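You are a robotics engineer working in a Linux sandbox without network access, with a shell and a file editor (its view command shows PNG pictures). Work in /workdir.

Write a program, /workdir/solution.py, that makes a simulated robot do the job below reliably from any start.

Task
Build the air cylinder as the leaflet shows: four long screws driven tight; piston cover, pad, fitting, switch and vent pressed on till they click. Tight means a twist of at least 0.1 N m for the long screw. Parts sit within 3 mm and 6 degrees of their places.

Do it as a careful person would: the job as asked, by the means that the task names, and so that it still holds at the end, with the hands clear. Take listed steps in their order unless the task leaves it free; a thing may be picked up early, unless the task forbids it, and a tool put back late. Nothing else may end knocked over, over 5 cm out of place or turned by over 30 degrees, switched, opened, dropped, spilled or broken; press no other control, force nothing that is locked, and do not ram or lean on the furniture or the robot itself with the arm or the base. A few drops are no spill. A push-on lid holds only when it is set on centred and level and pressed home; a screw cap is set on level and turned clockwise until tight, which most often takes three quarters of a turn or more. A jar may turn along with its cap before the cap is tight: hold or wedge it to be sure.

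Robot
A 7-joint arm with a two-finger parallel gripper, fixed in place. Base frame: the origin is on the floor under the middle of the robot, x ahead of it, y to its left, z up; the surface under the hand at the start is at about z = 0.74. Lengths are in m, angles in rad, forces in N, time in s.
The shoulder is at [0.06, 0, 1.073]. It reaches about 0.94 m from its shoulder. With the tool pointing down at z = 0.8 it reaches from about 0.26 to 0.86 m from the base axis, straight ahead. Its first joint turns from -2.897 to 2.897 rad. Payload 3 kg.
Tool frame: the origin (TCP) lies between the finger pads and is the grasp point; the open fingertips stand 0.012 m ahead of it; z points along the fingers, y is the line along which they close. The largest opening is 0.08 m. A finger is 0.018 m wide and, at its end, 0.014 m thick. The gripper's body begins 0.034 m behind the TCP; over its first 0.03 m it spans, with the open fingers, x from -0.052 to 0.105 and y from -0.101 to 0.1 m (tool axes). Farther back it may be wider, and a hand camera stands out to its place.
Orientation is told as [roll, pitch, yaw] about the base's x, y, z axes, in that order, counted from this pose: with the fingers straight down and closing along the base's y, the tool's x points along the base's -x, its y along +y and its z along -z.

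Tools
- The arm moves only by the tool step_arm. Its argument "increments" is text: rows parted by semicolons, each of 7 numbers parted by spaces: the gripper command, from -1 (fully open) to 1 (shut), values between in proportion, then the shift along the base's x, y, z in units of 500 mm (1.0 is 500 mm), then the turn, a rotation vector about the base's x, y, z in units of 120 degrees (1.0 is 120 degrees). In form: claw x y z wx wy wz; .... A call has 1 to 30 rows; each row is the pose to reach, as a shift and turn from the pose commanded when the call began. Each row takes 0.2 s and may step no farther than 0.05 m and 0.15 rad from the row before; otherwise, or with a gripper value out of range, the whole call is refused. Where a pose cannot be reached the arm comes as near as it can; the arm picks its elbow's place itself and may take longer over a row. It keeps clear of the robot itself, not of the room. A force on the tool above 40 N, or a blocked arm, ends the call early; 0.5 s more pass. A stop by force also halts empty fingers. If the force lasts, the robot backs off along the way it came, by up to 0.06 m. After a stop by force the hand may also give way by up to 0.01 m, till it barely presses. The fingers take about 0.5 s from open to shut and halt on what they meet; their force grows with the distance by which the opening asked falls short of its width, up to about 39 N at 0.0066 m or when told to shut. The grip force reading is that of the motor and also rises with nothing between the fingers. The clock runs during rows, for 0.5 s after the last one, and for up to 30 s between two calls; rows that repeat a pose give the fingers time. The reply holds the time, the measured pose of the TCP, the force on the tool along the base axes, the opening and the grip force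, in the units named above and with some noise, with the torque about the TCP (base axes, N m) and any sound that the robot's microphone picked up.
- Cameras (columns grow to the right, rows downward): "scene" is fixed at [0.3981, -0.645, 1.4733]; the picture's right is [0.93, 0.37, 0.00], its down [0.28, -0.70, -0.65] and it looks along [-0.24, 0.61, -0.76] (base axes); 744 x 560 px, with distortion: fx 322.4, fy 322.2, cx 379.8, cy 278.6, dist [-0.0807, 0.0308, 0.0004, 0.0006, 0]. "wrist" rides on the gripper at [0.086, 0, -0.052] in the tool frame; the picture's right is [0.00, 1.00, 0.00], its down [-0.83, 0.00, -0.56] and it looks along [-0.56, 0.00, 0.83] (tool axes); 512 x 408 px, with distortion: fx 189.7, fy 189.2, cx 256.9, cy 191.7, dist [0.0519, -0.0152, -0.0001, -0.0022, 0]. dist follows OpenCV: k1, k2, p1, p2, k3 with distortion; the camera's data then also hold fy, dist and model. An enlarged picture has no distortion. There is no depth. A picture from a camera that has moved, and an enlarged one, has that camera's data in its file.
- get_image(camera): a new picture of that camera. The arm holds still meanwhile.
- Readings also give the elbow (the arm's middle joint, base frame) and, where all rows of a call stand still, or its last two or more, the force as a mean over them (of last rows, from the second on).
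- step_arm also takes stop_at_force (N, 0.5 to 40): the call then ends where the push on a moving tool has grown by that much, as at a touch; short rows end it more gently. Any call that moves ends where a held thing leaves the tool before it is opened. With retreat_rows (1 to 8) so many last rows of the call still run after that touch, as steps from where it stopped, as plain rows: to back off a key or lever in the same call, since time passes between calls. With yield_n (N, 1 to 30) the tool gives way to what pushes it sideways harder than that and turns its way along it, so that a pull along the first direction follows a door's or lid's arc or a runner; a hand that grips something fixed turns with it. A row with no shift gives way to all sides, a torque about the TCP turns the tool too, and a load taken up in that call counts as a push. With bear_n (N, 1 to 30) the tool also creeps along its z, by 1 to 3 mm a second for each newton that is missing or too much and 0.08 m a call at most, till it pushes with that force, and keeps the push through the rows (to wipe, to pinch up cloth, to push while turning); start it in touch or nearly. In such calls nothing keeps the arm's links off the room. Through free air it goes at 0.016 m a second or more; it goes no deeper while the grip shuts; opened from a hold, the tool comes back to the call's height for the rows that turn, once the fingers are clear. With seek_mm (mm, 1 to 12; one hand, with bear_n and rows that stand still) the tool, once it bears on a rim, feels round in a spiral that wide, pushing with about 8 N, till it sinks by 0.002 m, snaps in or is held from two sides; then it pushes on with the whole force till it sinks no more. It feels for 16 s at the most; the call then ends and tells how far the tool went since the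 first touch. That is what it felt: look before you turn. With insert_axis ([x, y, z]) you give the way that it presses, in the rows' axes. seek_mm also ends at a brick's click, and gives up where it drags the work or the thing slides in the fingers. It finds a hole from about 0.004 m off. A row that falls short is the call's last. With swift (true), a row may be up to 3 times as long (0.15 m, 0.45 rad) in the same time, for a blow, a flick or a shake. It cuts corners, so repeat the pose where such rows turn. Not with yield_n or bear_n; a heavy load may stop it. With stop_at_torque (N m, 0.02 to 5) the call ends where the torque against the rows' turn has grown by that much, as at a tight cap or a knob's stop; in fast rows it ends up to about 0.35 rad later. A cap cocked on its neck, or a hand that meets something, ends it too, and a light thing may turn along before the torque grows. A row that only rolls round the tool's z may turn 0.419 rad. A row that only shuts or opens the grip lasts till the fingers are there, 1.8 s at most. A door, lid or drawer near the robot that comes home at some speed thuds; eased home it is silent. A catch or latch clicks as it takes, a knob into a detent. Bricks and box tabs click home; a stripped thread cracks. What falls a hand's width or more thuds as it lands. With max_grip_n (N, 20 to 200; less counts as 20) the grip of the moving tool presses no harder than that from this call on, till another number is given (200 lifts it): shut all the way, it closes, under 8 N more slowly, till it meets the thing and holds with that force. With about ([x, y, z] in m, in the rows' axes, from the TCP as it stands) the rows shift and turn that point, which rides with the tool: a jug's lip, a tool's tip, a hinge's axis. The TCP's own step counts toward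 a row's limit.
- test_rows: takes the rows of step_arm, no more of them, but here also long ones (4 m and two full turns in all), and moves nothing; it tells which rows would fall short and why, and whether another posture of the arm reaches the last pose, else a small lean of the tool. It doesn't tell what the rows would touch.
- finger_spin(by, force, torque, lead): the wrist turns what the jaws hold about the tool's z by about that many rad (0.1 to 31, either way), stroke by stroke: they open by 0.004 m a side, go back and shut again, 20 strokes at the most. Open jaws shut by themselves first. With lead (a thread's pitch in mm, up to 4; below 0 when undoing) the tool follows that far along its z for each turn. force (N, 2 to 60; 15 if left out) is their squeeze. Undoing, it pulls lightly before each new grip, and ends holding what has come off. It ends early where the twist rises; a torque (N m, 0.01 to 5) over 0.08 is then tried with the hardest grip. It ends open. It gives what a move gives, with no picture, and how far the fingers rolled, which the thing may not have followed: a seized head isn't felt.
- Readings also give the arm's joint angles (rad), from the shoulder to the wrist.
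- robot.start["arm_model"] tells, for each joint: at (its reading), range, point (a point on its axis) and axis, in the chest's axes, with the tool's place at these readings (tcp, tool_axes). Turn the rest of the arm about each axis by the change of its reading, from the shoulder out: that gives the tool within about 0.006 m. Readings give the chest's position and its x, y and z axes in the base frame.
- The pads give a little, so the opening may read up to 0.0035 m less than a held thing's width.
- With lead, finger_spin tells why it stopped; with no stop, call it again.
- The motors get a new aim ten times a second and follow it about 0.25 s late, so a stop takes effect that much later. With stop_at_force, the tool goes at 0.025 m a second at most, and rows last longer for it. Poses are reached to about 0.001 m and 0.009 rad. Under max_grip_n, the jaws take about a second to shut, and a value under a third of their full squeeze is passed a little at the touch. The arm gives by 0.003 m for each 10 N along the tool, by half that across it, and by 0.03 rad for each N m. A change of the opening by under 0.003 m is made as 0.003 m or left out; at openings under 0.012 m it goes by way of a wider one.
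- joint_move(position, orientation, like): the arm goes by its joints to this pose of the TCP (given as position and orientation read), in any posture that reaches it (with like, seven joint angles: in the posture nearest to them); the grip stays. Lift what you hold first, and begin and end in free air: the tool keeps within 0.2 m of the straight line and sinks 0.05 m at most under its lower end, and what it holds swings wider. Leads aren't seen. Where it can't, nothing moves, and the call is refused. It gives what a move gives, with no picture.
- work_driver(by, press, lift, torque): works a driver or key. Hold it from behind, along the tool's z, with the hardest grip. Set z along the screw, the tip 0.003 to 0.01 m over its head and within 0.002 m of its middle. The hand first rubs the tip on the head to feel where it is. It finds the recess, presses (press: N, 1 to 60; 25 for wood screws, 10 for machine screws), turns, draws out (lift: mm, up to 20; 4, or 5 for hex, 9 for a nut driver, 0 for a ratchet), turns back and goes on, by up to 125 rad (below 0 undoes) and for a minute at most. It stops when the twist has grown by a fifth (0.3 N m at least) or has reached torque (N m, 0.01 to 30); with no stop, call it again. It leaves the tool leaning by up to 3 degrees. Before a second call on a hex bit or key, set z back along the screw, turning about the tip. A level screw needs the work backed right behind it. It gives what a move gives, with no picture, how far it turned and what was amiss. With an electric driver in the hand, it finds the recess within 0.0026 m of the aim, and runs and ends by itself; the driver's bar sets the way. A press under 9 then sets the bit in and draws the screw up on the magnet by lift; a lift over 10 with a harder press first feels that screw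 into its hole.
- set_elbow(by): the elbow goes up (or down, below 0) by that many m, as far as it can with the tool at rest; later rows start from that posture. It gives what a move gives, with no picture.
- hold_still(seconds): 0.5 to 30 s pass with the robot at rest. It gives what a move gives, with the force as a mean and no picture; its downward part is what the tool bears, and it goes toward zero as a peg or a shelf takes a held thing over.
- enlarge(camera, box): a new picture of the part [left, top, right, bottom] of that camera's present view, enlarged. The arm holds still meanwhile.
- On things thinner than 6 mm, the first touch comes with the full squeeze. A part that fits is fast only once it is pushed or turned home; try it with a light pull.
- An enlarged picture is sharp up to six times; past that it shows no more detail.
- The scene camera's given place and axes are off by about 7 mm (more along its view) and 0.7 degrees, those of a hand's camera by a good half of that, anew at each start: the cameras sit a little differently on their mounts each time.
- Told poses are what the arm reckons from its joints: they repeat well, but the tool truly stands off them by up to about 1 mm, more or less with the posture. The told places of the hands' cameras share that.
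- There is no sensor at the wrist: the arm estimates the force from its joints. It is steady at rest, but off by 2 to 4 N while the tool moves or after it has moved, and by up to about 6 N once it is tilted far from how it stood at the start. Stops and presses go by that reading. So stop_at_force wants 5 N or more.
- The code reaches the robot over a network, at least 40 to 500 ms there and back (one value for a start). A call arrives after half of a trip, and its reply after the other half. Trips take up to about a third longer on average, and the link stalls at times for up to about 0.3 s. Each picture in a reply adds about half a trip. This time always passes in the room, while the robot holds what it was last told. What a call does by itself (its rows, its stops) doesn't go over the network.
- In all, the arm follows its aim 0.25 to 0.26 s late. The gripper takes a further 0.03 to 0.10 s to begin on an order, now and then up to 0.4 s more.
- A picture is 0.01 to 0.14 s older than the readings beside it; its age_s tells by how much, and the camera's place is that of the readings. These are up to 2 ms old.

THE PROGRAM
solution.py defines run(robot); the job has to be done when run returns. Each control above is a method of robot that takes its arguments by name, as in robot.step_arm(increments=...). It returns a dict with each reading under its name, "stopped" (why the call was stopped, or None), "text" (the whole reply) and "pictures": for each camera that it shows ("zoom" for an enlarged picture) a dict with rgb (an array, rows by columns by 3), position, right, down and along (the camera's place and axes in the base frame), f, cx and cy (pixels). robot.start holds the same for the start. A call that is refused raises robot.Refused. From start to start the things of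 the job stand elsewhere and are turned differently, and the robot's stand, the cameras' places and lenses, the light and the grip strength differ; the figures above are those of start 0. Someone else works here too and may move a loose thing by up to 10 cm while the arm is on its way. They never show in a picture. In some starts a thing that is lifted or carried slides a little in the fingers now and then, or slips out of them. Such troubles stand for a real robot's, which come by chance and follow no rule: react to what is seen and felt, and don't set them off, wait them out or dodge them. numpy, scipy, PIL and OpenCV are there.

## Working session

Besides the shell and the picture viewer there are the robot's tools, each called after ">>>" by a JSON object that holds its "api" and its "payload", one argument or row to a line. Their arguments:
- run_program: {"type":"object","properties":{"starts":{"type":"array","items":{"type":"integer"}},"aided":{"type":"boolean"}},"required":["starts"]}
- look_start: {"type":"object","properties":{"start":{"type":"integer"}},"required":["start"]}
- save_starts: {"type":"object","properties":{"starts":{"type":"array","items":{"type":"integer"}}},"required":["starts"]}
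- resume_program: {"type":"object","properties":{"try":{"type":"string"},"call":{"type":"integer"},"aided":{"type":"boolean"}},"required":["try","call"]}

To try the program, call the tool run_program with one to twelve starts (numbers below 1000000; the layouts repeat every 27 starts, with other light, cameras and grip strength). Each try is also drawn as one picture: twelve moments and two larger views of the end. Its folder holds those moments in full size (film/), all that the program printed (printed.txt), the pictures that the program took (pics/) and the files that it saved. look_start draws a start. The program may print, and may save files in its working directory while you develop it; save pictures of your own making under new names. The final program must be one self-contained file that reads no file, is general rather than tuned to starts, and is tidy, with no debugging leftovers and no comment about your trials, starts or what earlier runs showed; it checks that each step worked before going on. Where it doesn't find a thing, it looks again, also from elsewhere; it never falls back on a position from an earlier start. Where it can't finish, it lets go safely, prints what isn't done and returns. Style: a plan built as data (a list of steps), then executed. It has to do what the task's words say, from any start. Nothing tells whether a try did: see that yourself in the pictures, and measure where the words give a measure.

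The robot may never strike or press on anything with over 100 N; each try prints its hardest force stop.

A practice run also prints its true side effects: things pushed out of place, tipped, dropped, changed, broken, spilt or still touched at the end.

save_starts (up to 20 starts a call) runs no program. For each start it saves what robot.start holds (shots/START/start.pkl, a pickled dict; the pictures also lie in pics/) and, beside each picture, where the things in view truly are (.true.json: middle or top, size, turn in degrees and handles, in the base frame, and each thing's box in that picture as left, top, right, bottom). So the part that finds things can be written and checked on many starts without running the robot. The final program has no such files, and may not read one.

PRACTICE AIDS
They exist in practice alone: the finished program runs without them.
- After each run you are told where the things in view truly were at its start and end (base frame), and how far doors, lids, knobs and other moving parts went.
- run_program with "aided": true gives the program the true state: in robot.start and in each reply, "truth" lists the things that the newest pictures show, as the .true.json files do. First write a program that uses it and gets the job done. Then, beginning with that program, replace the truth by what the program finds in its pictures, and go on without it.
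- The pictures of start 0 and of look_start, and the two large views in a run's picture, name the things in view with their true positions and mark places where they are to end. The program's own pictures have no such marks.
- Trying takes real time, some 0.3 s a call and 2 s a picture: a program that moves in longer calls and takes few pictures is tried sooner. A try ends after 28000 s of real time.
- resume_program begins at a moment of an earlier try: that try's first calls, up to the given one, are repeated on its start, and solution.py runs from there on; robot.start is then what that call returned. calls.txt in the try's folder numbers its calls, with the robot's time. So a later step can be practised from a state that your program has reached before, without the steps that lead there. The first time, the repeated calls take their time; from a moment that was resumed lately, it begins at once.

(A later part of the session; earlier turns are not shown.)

View /workdir/dev/m6.png

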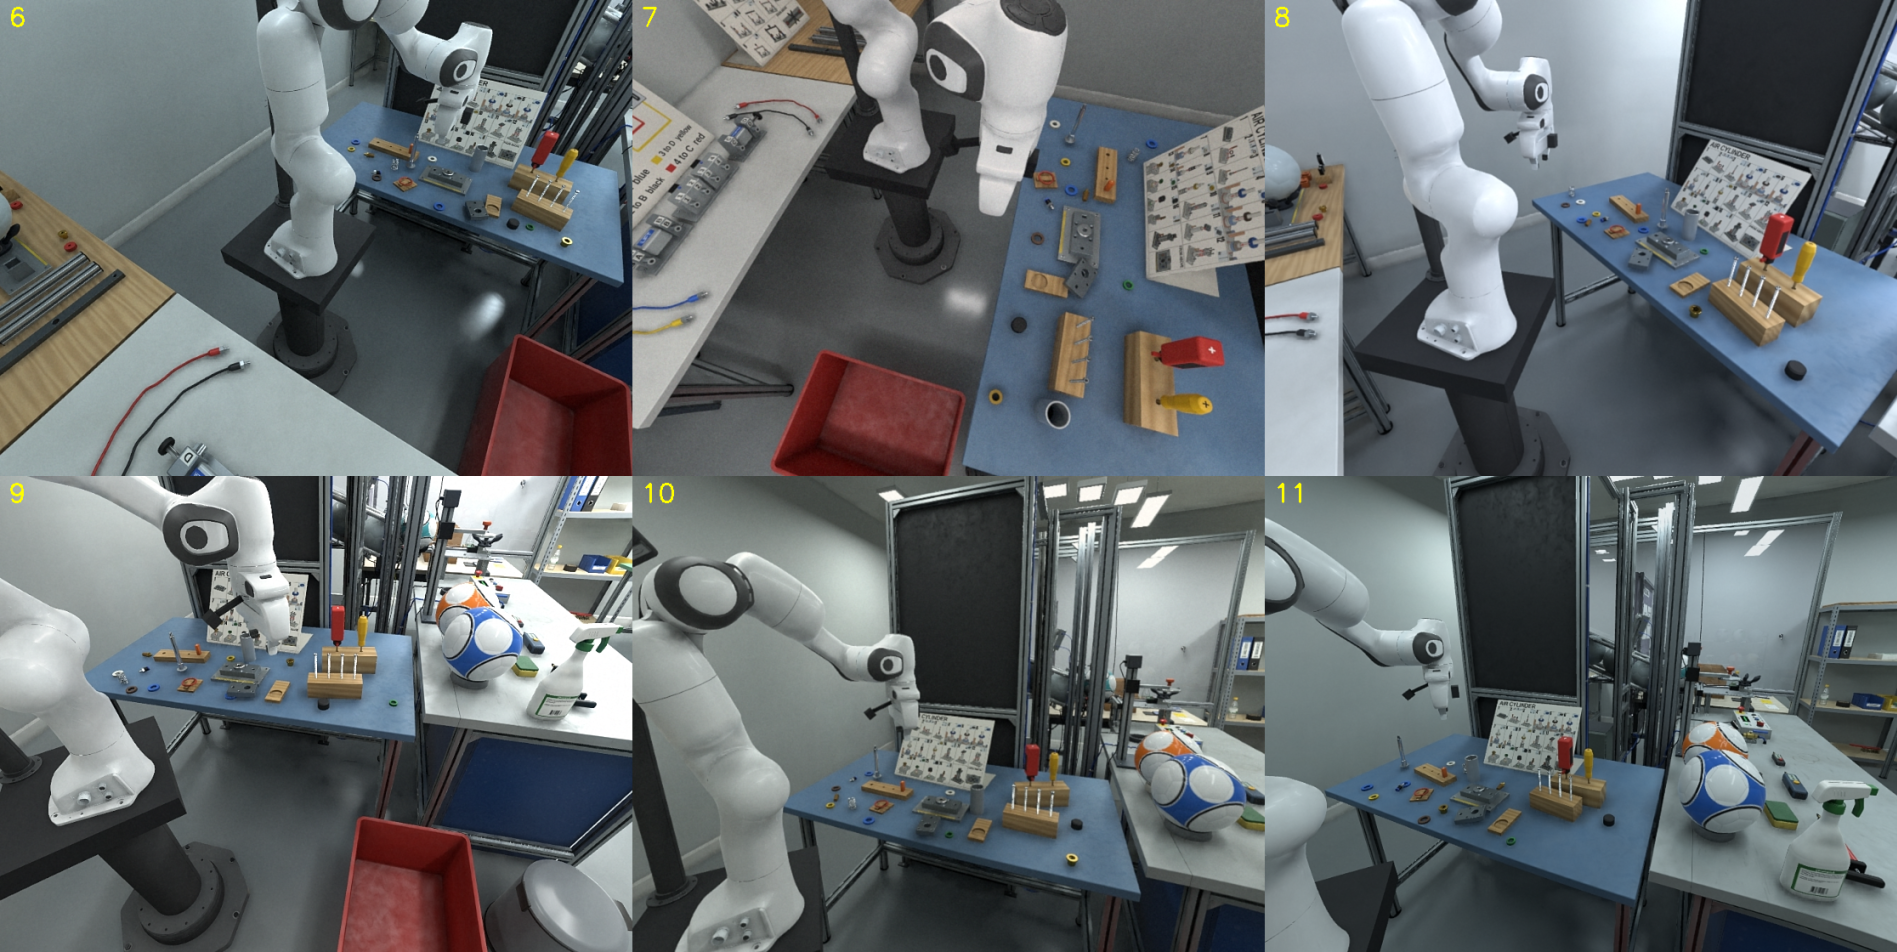

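```bash
cd /workdir; cat > dev/tr.py <<'E'
import json,numpy as np,collections
D=collections.defaultdict(list)
for s in range(30):
    T={}
    for c in ('scene','wrist'):
        for t in json.load(open(f'shots/{s}/pics/000_{c}.true.json'))['things']:
            T[(t['name'],tuple(t['centre']))]=t
    for t in T.values(): D[t['name']].append((s,t))
for n,l in D.items():
    print('==',n,len(l),l[0][1]['size'])
    print('  '+' | '.join(f"{s}:r{np.hypot(t['centre'][0]-.06,t['centre'][1]):.2f} t{t['tilt']} z{t['foot_top_z'][0]:.3f}" for s,t in l))
E
python3 dev/tr.py
```

```text
== piston rod 30 [0.037, 0.037, 0.156]
  0:r0.60 t0 z0.740 | 1:r0.76 t0 z0.740 | 2:r0.55 t95 z0.725 | 3:r0.87 t93 z0.728 | 4:r0.67 t0 z0.740 | 5:r0.55 t95 z0.725 | 6:r0.60 t0 z0.740 | 7:r0.55 t0 z0.740 | 8:r0.70 t0 z0.740 | 9:r0.49 t0 z0.740 | 10:r0.70 t0 z0.740 | 11:r0.80 t0 z0.740 | 12:r0.66 t0 z0.740 | 13:r0.52 t0 z0.740 | 14:r0.46 t0 z0.748 | 15:r0.69 t0 z0.740 | 16:r0.67 t0 z0.740 | 17:r0.74 t0 z0.740 | 18:r0.48 t0 z0.740 | 19:r0.53 t0 z0.740 | 20:r0.67 t0 z0.740 | 21:r0.37 t0 z0.740 | 22:r0.59 t95 z0.721 | 23:r0.78 t0 z0.740 | 24:r0.53 t0 z0.740 | 25:r0.63 t0 z0.740 | 26:r0.74 t95 z0.721 | 27:r0.60 t0 z0.740 | 28:r0.76 t0 z0.740 | 29:r0.55 t95 z0.725
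== piston seal 58 [0.039, 0.039, 0.008]
  0:r0.75 t0 z0.740 | 0:r0.57 t0 z0.740 | 1:r0.49 t0 z0.740 | 1:r0.74 t0 z0.740 | 2:r0.51 t0 z0.740 | 2:r0.70 t0 z0.740 | 3:r0.77 t0 z0.740 | 3:r0.64 t0 z0.740 | 4:r0.63 t0 z0.740 | 4:r0.86 t0 z0.740 | 5:r0.48 t0 z0.740 | 5:r0.53 t0 z0.740 | 6:r0.68 t0 z0.740 | 6:r0.49 t0 z0.740 | 7:r0.54 t0 z0.740 | 7:r0.84 t0 z0.740 | 8:r0.64 t0 z0.740 | 8:r0.58 t0 z0.740 | 9:r0.38 t0 z0.740 | 9:r0.40 t0 z0.740 | 10:r0.75 t0 z0.740 | 10:r0.39 t0 z0.740 | 11:r0.67 t0 z0.740 | 11:r0.64 t0 z0.740 | 12:r0.49 t0 z0.740 | 12:r0.82 t0 z0.740 | 13:r0.49 t0 z0.740 | 13:r0.49 t0 z0.740 | 14:r0.47 t0 z0.740 | 14:r0.67 t0 z0.740 | 15:r0.48 t0 z0.740 | 15:r0.40 t0 z0.740 | 16:r0.67 t0 z0.740 | 16:r0.80 t0 z0.740 | 17:r0.73 t0 z0.740 | 17:r0.71 t0 z0.740 | 18:r0.57 t0 z0.740 | 18:r0.51 t0 z0.740 | 19:r0.56 t0 z0.740 | 19:r0.73 t0 z0.740 | 20:r0.50 t0 z0.740 | 20:r0.75 t0 z0.740 | 21:r0.55 t0 z0.740 | 21:r0.65 t0 z0.740 | 22:r0.47 t0 z0.740 | 22:r0.54 t0 z0.740 | 23:r0.70 t0 z0.740 | 24:r0.61 t0 z0.740 | 24:r0.68 t0 z0.740 | 25:r0.71 t0 z0.740 | 26:r0.46 t0 z0.740 | 26:r0.73 t0 z0.740 | 27:r0.75 t0 z0.740 | 27:r0.57 t0 z0.740 | 28:r0.49 t0 z0.740 | 28:r0.74 t0 z0.740 | 29:r0.51 t0 z0.740 | 29:r0.70 t0 z0.740
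== magnet ring 30 [0.037, 0.037, 0.008]
  0:r0.59 t0 z0.740 | 1:r0.78 t0 z0.740 | 2:r0.63 t0 z0.740 | 3:r0.49 t0 z0.740 | 4:r0.46 t0 z0.740 | 5:r0.54 t0 z0.740 | 6:r0.46 t0 z0.740 | 7:r0.51 t0 z0.740 | 8:r0.69 t0 z0.740 | 9:r0.41 t0 z0.740 | 10:r0.60 t0 z0.740 | 11:r0.40 t0 z0.740 | 12:r0.71 t0 z0.740 | 13:r0.56 t0 z0.740 | 14:r0.40 t0 z0.740 | 15:r0.41 t0 z0.740 | 16:r0.43 t0 z0.740 | 17:r0.57 t0 z0.740 | 18:r0.46 t0 z0.740 | 19:r0.54 t0 z0.740 | 20:r0.66 t0 z0.740 | 21:r0.38 t0 z0.740 | 22:r0.71 t0 z0.740 | 23:r0.58 t0 z0.740 | 24:r0.67 t0 z0.740 | 25:r0.62 t0 z0.740 | 26:r0.61 t0 z0.740 | 27:r0.59 t0 z0.740 | 28:r0.78 t0 z0.740 | 29:r0.63 t0 z0.740
== return spring 30 [0.026, 0.026, 0.04]
  0:r0.54 t0 z0.740 | 1:r0.69 t0 z0.740 | 2:r0.76 t0 z0.740 | 3:r0.55 t0 z0.740 | 4:r0.60 t0 z0.740 | 5:r0.62 t0 z0.740 | 6:r0.55 t0 z0.740 | 7:r0.75 t0 z0.740 | 8:r0.79 t0 z0.740 | 9:r0.48 t0 z0.740 | 10:r0.46 t0 z0.740 | 11:r0.72 t0 z0.740 | 12:r0.75 t0 z0.740 | 13:r0.49 t0 z0.740 | 14:r0.70 t0 z0.740 | 15:r0.68 t0 z0.740 | 16:r0.68 t0 z0.740 | 17:r0.80 t0 z0.740 | 18:r0.62 t0 z0.740 | 19:r0.57 t0 z0.740 | 20:r0.57 t0 z0.740 | 21:r0.47 t0 z0.740 | 22:r0.55 t0 z0.740 | 23:r0.62 t0 z0.740 | 24:r0.85 t0 z0.740 | 25:r0.59 t0 z0.740 | 26:r0.61 t0 z0.740 | 27:r0.54 t0 z0.740 | 28:r0.69 t0 z0.740 | 29:r0.76 t0 z0.740
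== bumper ring 30 [0.03, 0.03, 0.008]
  0:r0.71 t0 z0.740 | 1:r0.67 t0 z0.740 | 2:r0.49 t0 z0.740 | 3:r0.50 t0 z0.740 | 4:r0.78 t0 z0.740 | 5:r0.38 t0 z0.740 | 6:r0.61 t0 z0.740 | 7:r0.52 t0 z0.740 | 8:r0.65 t0 z0.740 | 9:r0.60 t0 z0.740 | 10:r0.46 t0 z0.740 | 11:r0.58 t0 z0.740 | 12:r0.62 t0 z0.740 | 13:r0.42 t0 z0.740 | 14:r0.53 t0 z0.740 | 15:r0.50 t0 z0.740 | 16:r0.48 t0 z0.740 | 17:r0.59 t0 z0.740 | 18:r0.72 t0 z0.740 | 19:r0.47 t0 z0.740 | 20:r0.44 t0 z0.740 | 21:r0.74 t0 z0.740 | 22:r0.48 t0 z0.740 | 23:r0.78 t0 z0.740 | 24:r0.66 t0 z0.740 | 25:r0.63 t0 z0.740 | 26:r0.76 t0 z0.740 | 27:r0.71 t0 z0.740 | 28:r0.67 t0 z0.740 | 29:r0.49 t0 z0.740
== barrel gasket 30 [0.05, 0.05, 0.004]
  0:r0.46 t0 z0.756 | 1:r0.60 t0 z0.756 | 2:r0.51 t0 z0.756 | 3:r0.47 t0 z0.756 | 4:r0.51 t0 z0.756 | 5:r0.45 t0 z0.756 | 6:r0.49 t0 z0.756 | 7:r0.46 t0 z0.756 | 8:r0.56 t0 z0.756 | 9:r0.40 t0 z0.756 | 10:r0.48 t0 z0.756 | 11:r0.54 t0 z0.756 | 12:r0.60 t0 z0.756 | 13:r0.42 t0 z0.756 | 14:r0.44 t0 z0.756 | 15:r0.49 t0 z0.756 | 16:r0.51 t0 z0.756 | 17:r0.48 t0 z0.756 | 18:r0.48 t0 z0.756 | 19:r0.52 t0 z0.756 | 20:r0.41 t0 z0.756 | 21:r0.38 t0 z0.756 | 22:r0.44 t0 z0.756 | 23:r0.48 t0 z0.756 | 24:r0.47 t0 z0.756 | 25:r0.50 t0 z0.756 | 26:r0.50 t0 z0.756 | 27:r0.46 t0 z0.756 | 28:r0.60 t0 z0.756 | 29:r0.51 t0 z0.756
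== cylinder barrel 30 [0.048, 0.048, 0.1]
  0:r0.65 t0 z0.740 | 1:r0.72 t0 z0.740 | 2:r0.49 t0 z0.740 | 3:r0.56 t0 z0.740 | 4:r0.70 t0 z0.740 | 5:r0.67 t0 z0.740 | 6:r0.79 t0 z0.740 | 7:r0.83 t0 z0.740 | 8:r0.72 t0 z0.740 | 9:r0.62 t0 z0.740 | 10:r0.65 t0 z0.740 | 11:r0.66 t0 z0.740 | 12:r0.75 t0 z0.740 | 13:r0.68 t0 z0.740 | 14:r0.67 t0 z0.740 | 15:r0.72 t0 z0.740 | 16:r0.67 t0 z0.740 | 17:r0.72 t0 z0.740 | 18:r0.47 t0 z0.740 | 19:r0.76 t0 z0.740 | 20:r0.66 t0 z0.740 | 21:r0.55 t0 z0.740 | 22:r0.72 t0 z0.740 | 23:r0.43 t0 z0.740 | 24:r0.47 t0 z0.740 | 25:r0.47 t0 z0.740 | 26:r0.75 t0 z0.740 | 27:r0.65 t0 z0.740 | 28:r0.72 t0 z0.740 | 29:r0.49 t0 z0.740
== front cap 30 [0.058, 0.089, 0.024]
  0:r0.52 t5 z0.738 | 1:r0.48 t0 z0.740 | 2:r0.55 t0 z0.740 | 3:r0.68 t2 z0.739 | 4:r0.47 t8 z0.734 | 5:r0.58 t0 z0.746 | 6:r0.59 t10 z0.734 | 7:r0.66 t17 z0.736 | 8:r0.48 t0 z0.740 | 9:r0.42 t2 z0.739 | 10:r0.47 t0 z0.740 | 11:r0.44 t7 z0.734 | 12:r0.73 t0 z0.740 | 13:r0.45 t0 z0.740 | 14:r0.59 t11 z0.734 | 15:r0.45 t0 z0.740 | 16:r0.70 t7 z0.734 | 17:r0.66 t0 z0.740 | 18:r0.69 t6 z0.738 | 19:r0.53 t7 z0.738 | 20:r0.44 t0 z0.740 | 21:r0.49 t6 z0.738 | 22:r0.54 t8 z0.734 | 23:r0.42 t0 z0.740 | 24:r0.64 t0 z0.740 | 25:r0.51 t6 z0.738 | 26:r0.52 t5 z0.739 | 27:r0.52 t5 z0.738 | 28:r0.48 t0 z0.740 | 29:r0.55 t0 z0.740
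== rod bush 30 [0.03, 0.03, 0.021]
  0:r0.59 t0 z0.740 | 1:r0.62 t0 z0.740 | 2:r0.71 t0 z0.740 | 3:r0.89 t0 z0.740 | 4:r0.61 t0 z0.740 | 5:r0.43 t0 z0.740 | 6:r0.80 t0 z0.740 | 7:r0.77 t0 z0.740 | 8:r0.50 t0 z0.740 | 9:r0.65 t0 z0.740 | 10:r0.75 t0 z0.740 | 11:r0.45 t0 z0.740 | 12:r0.54 t0 z0.740 | 13:r0.73 t0 z0.740 | 14:r0.75 t0 z0.740 | 15:r0.68 t0 z0.740 | 16:r0.56 t0 z0.740 | 17:r0.51 t0 z0.740 | 18:r0.58 t0 z0.740 | 19:r0.60 t0 z0.740 | 20:r0.66 t0 z0.740 | 21:r0.69 t0 z0.740 | 22:r0.69 t0 z0.740 | 23:r0.68 t0 z0.740 | 24:r0.43 t0 z0.740 | 25:r0.64 t0 z0.740 | 26:r0.69 t0 z0.740 | 27:r0.59 t0 z0.740 | 28:r0.62 t0 z0.740 | 29:r0.71 t0 z0.740
== wiper ring 28 [0.026, 0.026, 0.008]
  0:r0.66 t0 z0.740 | 1:r0.41 t0 z0.740 | 2:r0.75 t0 z0.740 | 5:r0.65 t0 z0.740 | 6:r0.73 t0 z0.740 | 7:r0.77 t0 z0.740 | 8:r0.69 t0 z0.740 | 9:r0.76 t0 z0.740 | 10:r0.49 t0 z0.740 | 11:r0.44 t0 z0.740 | 12:r0.70 t0 z0.740 | 13:r0.79 t0 z0.740 | 14:r0.70 t0 z0.740 | 15:r0.57 t0 z0.740 | 16:r0.52 t0 z0.740 | 17:r0.72 t0 z0.740 | 18:r0.68 t0 z0.740 | 19:r0.52 t0 z0.740 | 20:r0.52 t0 z0.740 | 21:r0.73 t0 z0.740 | 22:r0.59 t0 z0.740 | 23:r0.58 t0 z0.740 | 24:r0.68 t0 z0.740 | 25:r0.56 t0 z0.740 | 26:r0.56 t0 z0.740 | 27:r0.66 t0 z0.740 | 28:r0.41 t0 z0.740 | 29:r0.75 t0 z0.740
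== piston cover 30 [0.037, 0.037, 0.008]
  0:r0.77 t0 z0.740 | 1:r0.62 t0 z0.740 | 2:r0.52 t0 z0.740 | 3:r0.41 t0 z0.740 | 4:r0.70 t0 z0.740 | 5:r0.38 t0 z0.740 | 6:r0.71 t0 z0.740 | 7:r0.53 t0 z0.740 | 8:r0.73 t0 z0.740 | 9:r0.55 t0 z0.740 | 10:r0.69 t0 z0.740 | 11:r0.79 t0 z0.740 | 12:r0.55 t0 z0.740 | 13:r0.72 t0 z0.740 | 14:r0.46 t0 z0.740 | 15:r0.70 t0 z0.740 | 16:r0.71 t0 z0.740 | 17:r0.49 t0 z0.740 | 18:r0.48 t0 z0.740 | 19:r0.59 t0 z0.740 | 20:r0.45 t0 z0.740 | 21:r0.45 t0 z0.740 | 22:r0.73 t0 z0.740 | 23:r0.51 t0 z0.740 | 24:r0.58 t0 z0.740 | 25:r0.52 t0 z0.740 | 26:r0.50 t0 z0.740 | 27:r0.77 t0 z0.740 | 28:r0.62 t0 z0.740 | 29:r0.52 t0 z0.740
== stopper pad 30 [0.036, 0.036, 0.023]
  0:r0.85 t0 z0.740 | 1:r0.54 t0 z0.740 | 2:r0.72 t0 z0.740 | 3:r0.80 t0 z0.740 | 4:r0.52 t0 z0.740 | 5:r0.88 t0 z0.740 | 6:r0.67 t0 z0.740 | 7:r0.65 t0 z0.740 | 8:r0.67 t0 z0.740 | 9:r0.56 t0 z0.740 | 10:r0.87 t0 z0.740 | 11:r0.71 t0 z0.740 | 12:r0.65 t0 z0.740 | 13:r0.83 t0 z0.740 | 14:r0.74 t0 z0.740 | 15:r0.69 t0 z0.740 | 16:r0.73 t0 z0.740 | 17:r0.80 t0 z0.740 | 18:r0.84 t0 z0.740 | 19:r0.82 t0 z0.740 | 20:r0.75 t0 z0.740 | 21:r0.62 t0 z0.740 | 22:r0.88 t0 z0.740 | 23:r0.49 t0 z0.740 | 24:r0.68 t0 z0.740 | 25:r0.65 t0 z0.740 | 26:r0.68 t0 z0.740 | 27:r0.85 t0 z0.740 | 28:r0.54 t0 z0.740 | 29:r0.72 t0 z0.740
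== air fitting 30 [0.016, 0.018, 0.038]
  0:r0.55 t91 z0.740 | 1:r0.71 t91 z0.740 | 2:r0.58 t91 z0.740 | 3:r0.54 t91 z0.740 | 4:r0.65 t91 z0.740 | 5:r0.66 t91 z0.740 | 6:r0.48 t91 z0.740 | 7:r0.49 t91 z0.740 | 8:r0.62 t91 z0.740 | 9:r0.53 t91 z0.740 | 10:r0.68 t91 z0.740 | 11:r0.61 t101 z0.735 | 12:r0.78 t91 z0.740 | 13:r0.65 t91 z0.740 | 14:r0.46 t91 z0.740 | 15:r0.51 t91 z0.740 | 16:r0.50 t91 z0.740 | 17:r0.50 t91 z0.740 | 18:r0.74 t91 z0.740 | 19:r0.79 t91 z0.740 | 20:r0.60 t91 z0.740 | 21:r0.60 t91 z0.740 | 22:r0.57 t91 z0.736 | 23:r0.68 t91 z0.740 | 24:r0.74 t91 z0.740 | 25:r0.66 t91 z0.740 | 26:r0.58 t91 z0.740 | 27:r0.55 t91 z0.740 | 28:r0.71 t91 z0.740 | 29:r0.58 t91 z0.740
== vent filter 30 [0.017, 0.02, 0.044]
  0:r0.71 t92 z0.739 | 1:r0.65 t92 z0.739 | 2:r0.81 t93 z0.735 | 3:r0.56 t92 z0.739 | 4:r0.55 t92 z0.739 | 5:r0.46 t92 z0.739 | 6:r0.59 t92 z0.739 | 7:r0.58 t93 z0.735 | 8:r0.57 t92 z0.739 | 9:r0.66 t92 z0.739 | 10:r0.52 t92 z0.739 | 11:r0.63 t92 z0.739 | 12:r0.51 t92 z0.739 | 13:r0.53 t92 z0.739 | 14:r0.38 t92 z0.739 | 15:r0.63 t92 z0.739 | 16:r0.48 t92 z0.739 | 17:r0.69 t92 z0.739 | 18:r0.56 t92 z0.739 | 19:r0.73 t92 z0.739 | 20:r0.56 t92 z0.739 | 21:r0.39 t92 z0.739 | 22:r0.67 t92 z0.739 | 23:r0.67 t92 z0.739 | 24:r0.41 t92 z0.739 | 25:r0.55 t92 z0.739 | 26:r0.68 t92 z0.739 | 27:r0.71 t92 z0.739 | 28:r0.65 t92 z0.739 | 29:r0.81 t93 z0.735
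== piston switch 30 [0.012, 0.016, 0.054]
  0:r0.67 t0 z0.748 | 1:r0.74 t0 z0.748 | 2:r0.64 t0 z0.748 | 3:r0.57 t0 z0.748 | 4:r0.58 t0 z0.748 | 5:r0.62 t0 z0.748 | 6:r0.67 t0 z0.748 | 7:r0.64 t0 z0.748 | 8:r0.70 t0 z0.748 | 9:r0.59 t0 z0.748 | 10:r0.59 t0 z0.748 | 11:r0.64 t0 z0.748 | 12:r0.72 t0 z0.748 | 13:r0.60 t0 z0.748 | 14:r0.58 t0 z0.748 | 15:r0.60 t0 z0.748 | 16:r0.57 t0 z0.748 | 17:r0.66 t0 z0.748 | 18:r0.59 t0 z0.748 | 19:r0.71 t0 z0.748 | 20:r0.55 t0 z0.748 | 21:r0.53 t0 z0.748 | 22:r0.52 t0 z0.748 | 23:r0.66 t0 z0.748 | 24:r0.66 t0 z0.748 | 25:r0.70 t0 z0.748 | 26:r0.65 t0 z0.748 | 27:r0.67 t0 z0.748 | 28:r0.74 t0 z0.748 | 29:r0.64 t0 z0.748
== long screw 4 [0.011, 0.011, 0.134]
  3:r0.73 t0 z0.748 | 4:r0.59 t0 z0.748 | 23:r0.58 t0 z0.748 | 25:r0.63 t0 z0.748
```

```bash
cd /workdir; cat > dev/base.py <<'E'
import numpy as np, cv2, pickle, time
from scipy.spatial.transform import Rotation as Rot
R0=np.diag([-1.,1.,-1.])
def rotm(o): return Rot.from_euler('xyz',o).as_matrix()@R0
def Rz(a): return Rot.from_rotvec([0,0,a]).as_matrix()
def Ry(a): return Rot.from_rotvec([0,a,0]).as_matrix()
def Rx(a): return Rot.from_rotvec([a,0,0]).as_matrix()
class Arm:
    def __init__(s,robot):
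        s.r=robot; s.last=robot.start
        s.p=np.array(s.last['position']); s.R=rotm(s.last['orientation']); s.g=-1.
    def go(s,p=None,R=None,g=None,step=0.045,astep=0.14,hold=0,**kw):
        p=s.p if p is None else np.array(p,float); R=s.R if R is None else R
        if g is not None: s.g=g
        while True:
            d=p-s.p; w=Rot.from_matrix(R@s.R.T).as_rotvec()
            n=max(1,int(np.ceil(max(np.linalg.norm(d)/step,np.linalg.norm(w)/astep))))
            m=min(n,30-hold)
            rows=[(s.g,*(d*k/n/0.5),*(w*k/n/np.radians(120))) for k in list(range(1,m+1))+[m]*hold]
            s.last=s.r.step_arm(increments='; '.join(' '.join(f'{v:.6f}' for v in r) for r in rows),**kw)
            s.p=s.p+d*m/n; s.R=Rot.from_rotvec(w*m/n).as_matrix()@s.R
            if s.last['stopped']:
                print('STOPPED',s.last['stopped'])
                s.p=np.array(s.last['position']); s.R=rotm(s.last['orientation']); break
            if m==n: break
        return s.last
E
cat > dev/e1.py <<'E'
def run(robot):
    a=Arm(robot)
    print(robot.start.keys())
    print([t['name'] for t in robot.start.get('truth',[])])
    r=a.go([0.66,0.10,1.0],Ry(-0.35)@R0)
    print(r['text']); print(r.keys(), r['pictures'].keys())
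    r=robot.get_image(camera='wrist'); print(r['text'])
    r=robot.enlarge(camera='wrist',box=[128,90,384,294]); print(r['text'])
    print({k:(v if k!='rgb' else v.shape) for k,v in r['pictures']['zoom'].items()})
    r=robot.get_image(camera='scene')
    r=robot.enlarge(camera='scene',box=[400,100,600,250]); print(r['text'])
    print({k:(v if k!='rgb' else v.shape) for k,v in r['pictures']['zoom'].items()})
E
cat dev/base.py dev/e1.py > solution.py
```

```text
(no output)
```

>>> {"api": "run_program", "payload": {
  "starts": [4],
  "aided": true
}}

```text
start 4: the program ran to its end; ended at 2 s after 5 calls; force stops 0; side effects: none; picture: runs/004_start4/film.png
truly, at the start (base frame, m): piston rod middle [0.427, 0.562, 0.818], turned 165.0 degrees; piston seal middle [0.6, 0.322, 0.744], turned 70.0 degrees; magnet ring middle [0.231, 0.431, 0.744], turned -41.0 degrees; piston seal middle [0.327, 0.818, 0.744], turned 50.0 degrees; return spring middle [0.067, 0.602, 0.76], turned -47.0 degrees; bumper ring middle [0.35, 0.72, 0.744], turned 15.0 degrees; barrel gasket middle [0.338, 0.429, 0.758], turned -22.0 degrees; cylinder barrel middle [0.642, 0.386, 0.79], turned 56.0 degrees; front cap middle [0.485, 0.201, 0.753], turned 88.0 degrees; rod bush middle [0.672, -0.024, 0.751], turned 115.0 degrees; piston cover middle [0.362, 0.628, 0.744], turned 48.0 degrees; stopper pad middle [0.577, 0.051, 0.751], turned -125.0 degrees; air fitting middle [0.521, 0.455, 0.748], turned 3.0 degrees; vent filter middle [0.188, 0.537, 0.748], turned 11.0 degrees; piston switch middle [0.301, 0.524, 0.775], turned -53.0 degrees; long screw middle [0.629, 0.141, 0.815], turned -45.0 degrees
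truly, at the end (base frame, m): piston rod middle [0.427, 0.562, 0.818], turned 165.0 degrees; piston seal middle [0.6, 0.322, 0.744], turned 70.0 degrees; magnet ring middle [0.231, 0.431, 0.744], turned -41.0 degrees; piston seal middle [0.327, 0.818, 0.744], turned 50.0 degrees; return spring middle [0.067, 0.602, 0.76], turned -47.0 degrees; bumper ring middle [0.35, 0.72, 0.744], turned 15.0 degrees; barrel gasket middle [0.338, 0.429, 0.758], turned -22.0 degrees; cylinder barrel middle [0.642, 0.386, 0.79], turned 56.0 degrees; front cap middle [0.485, 0.201, 0.753], turned 88.0 degrees; rod bush middle [0.672, -0.024, 0.751], turned 115.0 degrees; piston cover middle [0.362, 0.628, 0.744], turned 48.0 degrees; stopper pad middle [0.577, 0.051, 0.751], turned -125.0 degrees; air fitting middle [0.521, 0.455, 0.748], turned 3.0 degrees; vent filter middle [0.188, 0.537, 0.748], turned 11.0 degrees; piston switch middle [0.301, 0.524, 0.775], turned -53.0 degrees; long screw middle [0.629, 0.141, 0.815], turned -45.0 degrees
dict_keys(['stopped', 'text', 'clock', 'position', 'orientation', 'ft_force', 'moment', 'gripper_width', 'grip_force', 'joint angles', 'elbow', 'chest position', 'chest axes', 'truth', 'pictures', 'arm_model'])
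['piston rod', 'piston seal', 'magnet ring', 'piston seal', 'return spring', 'bumper ring', 'barrel gasket', 'cylinder barrel', 'front cap', 'rod bush', 'piston cover', 'stopper pad', 'air fitting', 'vent filter', 'piston switch', 'long screw']
clock: 1.6
position: [0.6605, 0.1009, 1.0001]
orientation: [-0.004, -0.344, 0.002]
ft_force: [-3.4, 0.1, -0.3]
moment: [-0.28, -0.29, -0.16]
gripper_width: 0.0799
grip_force: 0.0
joint angles: [0.08, 0.136, 0.089, 2.204, -0.155, 0.468, 0.293]
elbow: [0.184, 0.017, 1.3751]
joints allow a turn about the tool's z of: [1.745, -4.014]
chest position: [0.0, 0.0, 1.073]
chest axes: [[1.0, 0.0, -0.0001], [0.0, 1.0, -0.0001], [0.0001, 0.0001, 1.0]]
dict_keys(['stopped', 'text', 'clock', 'position', 'orientation', 'ft_force', 'moment', 'gripper_width', 'grip_force', 'joint angles', 'elbow', "joints allow a turn about the tool's z of", 'chest position', 'chest axes', 'truth', 'pictures']) dict_keys([])
taken
2.03 times; it has an f, cx and cy of its own
{'position': array([0.5615, 0.0999, 1.0194]), 'right': array([-0.0023,  1.    , -0.002 ]), 'down': array([0.5884, 0.0029, 0.8085]), 'along': array([ 8.085e-01,  7.000e-04, -5.884e-01]), 'f': 385.0, 'cx': 256.5, 'cy': 204.1, 'age_s': 0.041, 'rgb': (410, 512, 3)}
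3.57 times; it has an f, cx and cy of its own
{'position': array([ 0.2206, -0.4937,  1.3143]), 'right': array([ 0.9956, -0.0938,  0.    ]), 'down': array([-0.0593, -0.6299, -0.7744]), 'along': array([ 0.0726,  0.771 , -0.6327]), 'f': 1354.9, 'cx': -72.2, 'cy': 664.9, 'age_s': 0.079, 'rgb': (564, 744, 3)}
```

```bash
cd /workdir; ls -R runs/004_start4; cat runs/004_start4/calls.txt
```

```text
runs/004_start4:
calls.txt
film
film.png
pics
printed.txt
solution.py

runs/004_start4/film:
00_0s.png
01_0s.png
02_0s.png
03_2s.png
04_2s.png
05_2s.png
06_2s.png
07_2s.png
08_2s.png
09_2s.png
10_2s.png
11_2s.png

runs/004_start4/pics:
000_scene.json
000_scene.png
000_wrist.json
000_wrist.png
002_wrist.json
002_wrist.png
003_zoom.json
003_zoom.png
004_scene.json
004_scene.png
005_zoom.json
005_zoom.png
1 1.6 s step_arm
2 1.7 s get_image
3 1.9 s enlarge
4 2.1 s get_image
5 2.2 s enlarge
```

View /workdir/runs/004_start4/film.png

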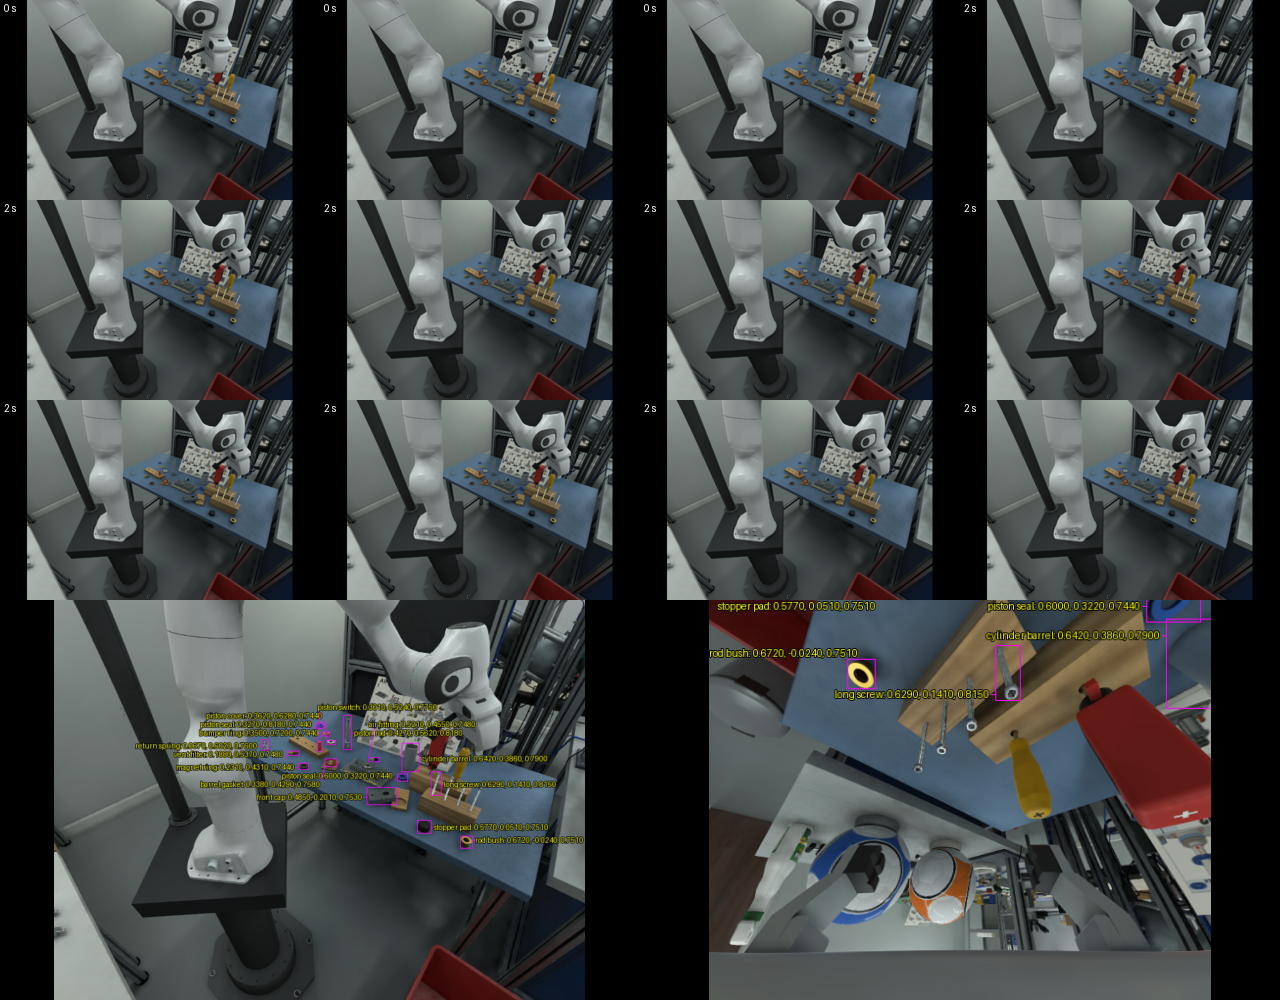

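```bash
cd /workdir; cat > dev/e1.py <<'E'
def run(robot):
    a=Arm(robot)
    r=a.go([0.47,0.02,1.1])
    r=a.go([0.50,0.43,1.1],Rz(0.75)@Ry(-0.15)@R0)
    r=a.go([0.53,0.46,1.02],Rz(0.75)@Ry(-0.35)@R0)
    r=robot.get_image(camera='wrist'); print(r['text'])
    r=robot.enlarge(camera='wrist',box=[128,90,384,294]); print(r['text'])
E
cat dev/base.py dev/e1.py > solution.py
```

```text
(no output)
```

>>> {"api": "run_program", "payload": {
  "starts": [4]
}}

```text
start 4: the program ran to its end; ended at 5 s after 5 calls; force stops 0; side effects: none; picture: runs/005_start4/film.png
truly, at the start (base frame, m): piston rod middle [0.427, 0.562, 0.818], turned 165.0 degrees; piston seal middle [0.6, 0.322, 0.744], turned 70.0 degrees; magnet ring middle [0.231, 0.431, 0.744], turned -41.0 degrees; piston seal middle [0.327, 0.818, 0.744], turned 50.0 degrees; return spring middle [0.067, 0.602, 0.76], turned -47.0 degrees; bumper ring middle [0.35, 0.72, 0.744], turned 15.0 degrees; barrel gasket middle [0.338, 0.429, 0.758], turned -22.0 degrees; cylinder barrel middle [0.642, 0.386, 0.79], turned 56.0 degrees; front cap middle [0.485, 0.201, 0.753], turned 88.0 degrees; rod bush middle [0.672, -0.024, 0.751], turned 115.0 degrees; piston cover middle [0.362, 0.628, 0.744], turned 48.0 degrees; stopper pad middle [0.577, 0.051, 0.751], turned -125.0 degrees; air fitting middle [0.521, 0.455, 0.748], turned 3.0 degrees; vent filter middle [0.188, 0.537, 0.748], turned 11.0 degrees; piston switch middle [0.301, 0.524, 0.775], turned -53.0 degrees; long screw middle [0.629, 0.141, 0.815], turned -45.0 degrees
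truly, at the end (base frame, m): piston rod middle [0.427, 0.562, 0.818], turned 165.0 degrees; piston seal middle [0.6, 0.322, 0.744], turned 70.0 degrees; magnet ring middle [0.231, 0.431, 0.744], turned -41.0 degrees; piston seal middle [0.327, 0.818, 0.744], turned 50.0 degrees; return spring middle [0.067, 0.602, 0.76], turned -47.0 degrees; bumper ring middle [0.35, 0.72, 0.744], turned 15.0 degrees; barrel gasket middle [0.338, 0.429, 0.758], turned -22.0 degrees; cylinder barrel middle [0.642, 0.386, 0.79], turned 56.0 degrees; front cap middle [0.485, 0.201, 0.753], turned 88.0 degrees; rod bush middle [0.672, -0.024, 0.751], turned 115.0 degrees; wiper ring middle [0.719, 0.3, 0.744], turned 67.0 degrees; piston cover middle [0.362, 0.628, 0.744], turned 48.0 degrees; stopper pad middle [0.577, 0.051, 0.751], turned -125.0 degrees; air fitting middle [0.521, 0.455, 0.748], turned 3.0 degrees; vent filter middle [0.188, 0.537, 0.748], turned 11.0 degrees; piston switch middle [0.301, 0.524, 0.775], turned -53.0 degrees
taken
2.03 times; it has an f, cx and cy of its own
```

View /workdir/runs/005_start4/pics/004_wrist.png

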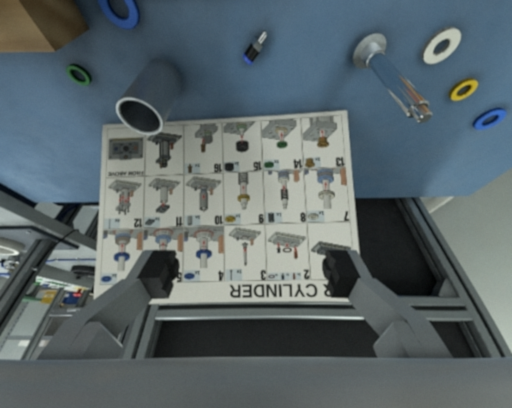

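```bash
cd /workdir; cat > dev/e1.py <<'E'
def run(robot):
    a=Arm(robot)
    r=a.go([0.47,0.02,1.1])
    r=a.go([0.50,0.43,1.1],Rz(0.75)@Ry(-0.15)@R0)
    r=a.go([0.575,0.485,1.03],Rz(0.78)@Ry(-0.55)@R0)
    r=robot.get_image(camera='wrist'); print(r['text'])
    ims=[]
    for y in (20,85,150,200):
        for x in range(90,400,80):
            r=robot.enlarge(camera='wrist',box=[x,y,x+100,y+80])
            ims.append(r['pictures']['zoom'])
    pickle.dump(ims,open('leaf.pkl','wb'))
E
cat dev/base.py dev/e1.py > solution.py
```

```text
(no output)
```

>>> {"api": "run_program", "payload": {
  "starts": [4]
}}

```text
start 4: the program ran to its end; ended at 9 s after 20 calls; force stops 0; side effects: none; picture: runs/006_start4/film.png
truly, at the start (base frame, m): piston rod middle [0.427, 0.562, 0.818], turned 165.0 degrees; piston seal middle [0.6, 0.322, 0.744], turned 70.0 degrees; magnet ring middle [0.231, 0.431, 0.744], turned -41.0 degrees; piston seal middle [0.327, 0.818, 0.744], turned 50.0 degrees; return spring middle [0.067, 0.602, 0.76], turned -47.0 degrees; bumper ring middle [0.35, 0.72, 0.744], turned 15.0 degrees; barrel gasket middle [0.338, 0.429, 0.758], turned -22.0 degrees; cylinder barrel middle [0.642, 0.386, 0.79], turned 56.0 degrees; front cap middle [0.485, 0.201, 0.753], turned 88.0 degrees; rod bush middle [0.672, -0.024, 0.751], turned 115.0 degrees; piston cover middle [0.362, 0.628, 0.744], turned 48.0 degrees; stopper pad middle [0.577, 0.051, 0.751], turned -125.0 degrees; air fitting middle [0.521, 0.455, 0.748], turned 3.0 degrees; vent filter middle [0.188, 0.537, 0.748], turned 11.0 degrees; piston switch middle [0.301, 0.524, 0.775], turned -53.0 degrees; long screw middle [0.629, 0.141, 0.815], turned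 -45.0 degrees
truly, at the end (base frame, m): piston rod middle [0.427, 0.562, 0.818], turned 165.0 degrees; piston seal middle [0.6, 0.322, 0.744], turned 70.0 degrees; magnet ring middle [0.231, 0.431, 0.744], turned -41.0 degrees; piston seal middle [0.327, 0.818, 0.744], turned 50.0 degrees; return spring middle [0.067, 0.602, 0.76], turned -47.0 degrees; bumper ring middle [0.35, 0.72, 0.744], turned 15.0 degrees; barrel gasket middle [0.338, 0.429, 0.758], turned -22.0 degrees; cylinder barrel middle [0.642, 0.386, 0.79], turned 56.0 degrees; front cap middle [0.485, 0.201, 0.753], turned 88.0 degrees; rod bush middle [0.672, -0.024, 0.751], turned 115.0 degrees; wiper ring middle [0.719, 0.3, 0.744], turned 67.0 degrees; piston cover middle [0.362, 0.628, 0.744], turned 48.0 degrees; stopper pad middle [0.577, 0.051, 0.751], turned -125.0 degrees; air fitting middle [0.521, 0.455, 0.748], turned 3.0 degrees; vent filter middle [0.188, 0.537, 0.748], turned 11.0 degrees; piston switch middle [0.301, 0.524, 0.775], turned -53.0 degrees
taken
```

```bash
cd /workdir; ls runs/006_start4 ; cat > dev/stitch.py <<'E'
import pickle,numpy as np,cv2,sys
ims=pickle.load(open(sys.argv[1],'rb'))
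F=1000
W,H=1900,1500; cx,cy=950,950
M=np.zeros((H,W,3),np.uint8)
for p in ims:
    s=F/p['f']
    A=np.array([[s,0,cx-s*p['cx']],[0,s,cy-s*p['cy']]])
    w=cv2.warpAffine(p['rgb'],A,(W,H),flags=cv2.INTER_CUBIC); m=cv2.warpAffine(np.ones(p['rgb'].shape[:2],np.uint8),A,(W,H),flags=cv2.INTER_NEAREST)
    m=cv2.erode(m,np.ones((5,5)))
    M[m>0]=w[m>0]
cv2.imwrite('dev/leaf.png',M[::-1,::-1,::-1])
E
python3 dev/stitch.py runs/006_start4/leaf.pkl
```

```text
calls.txt
film
film.png
leaf.pkl
pics
printed.txt
solution.py
```

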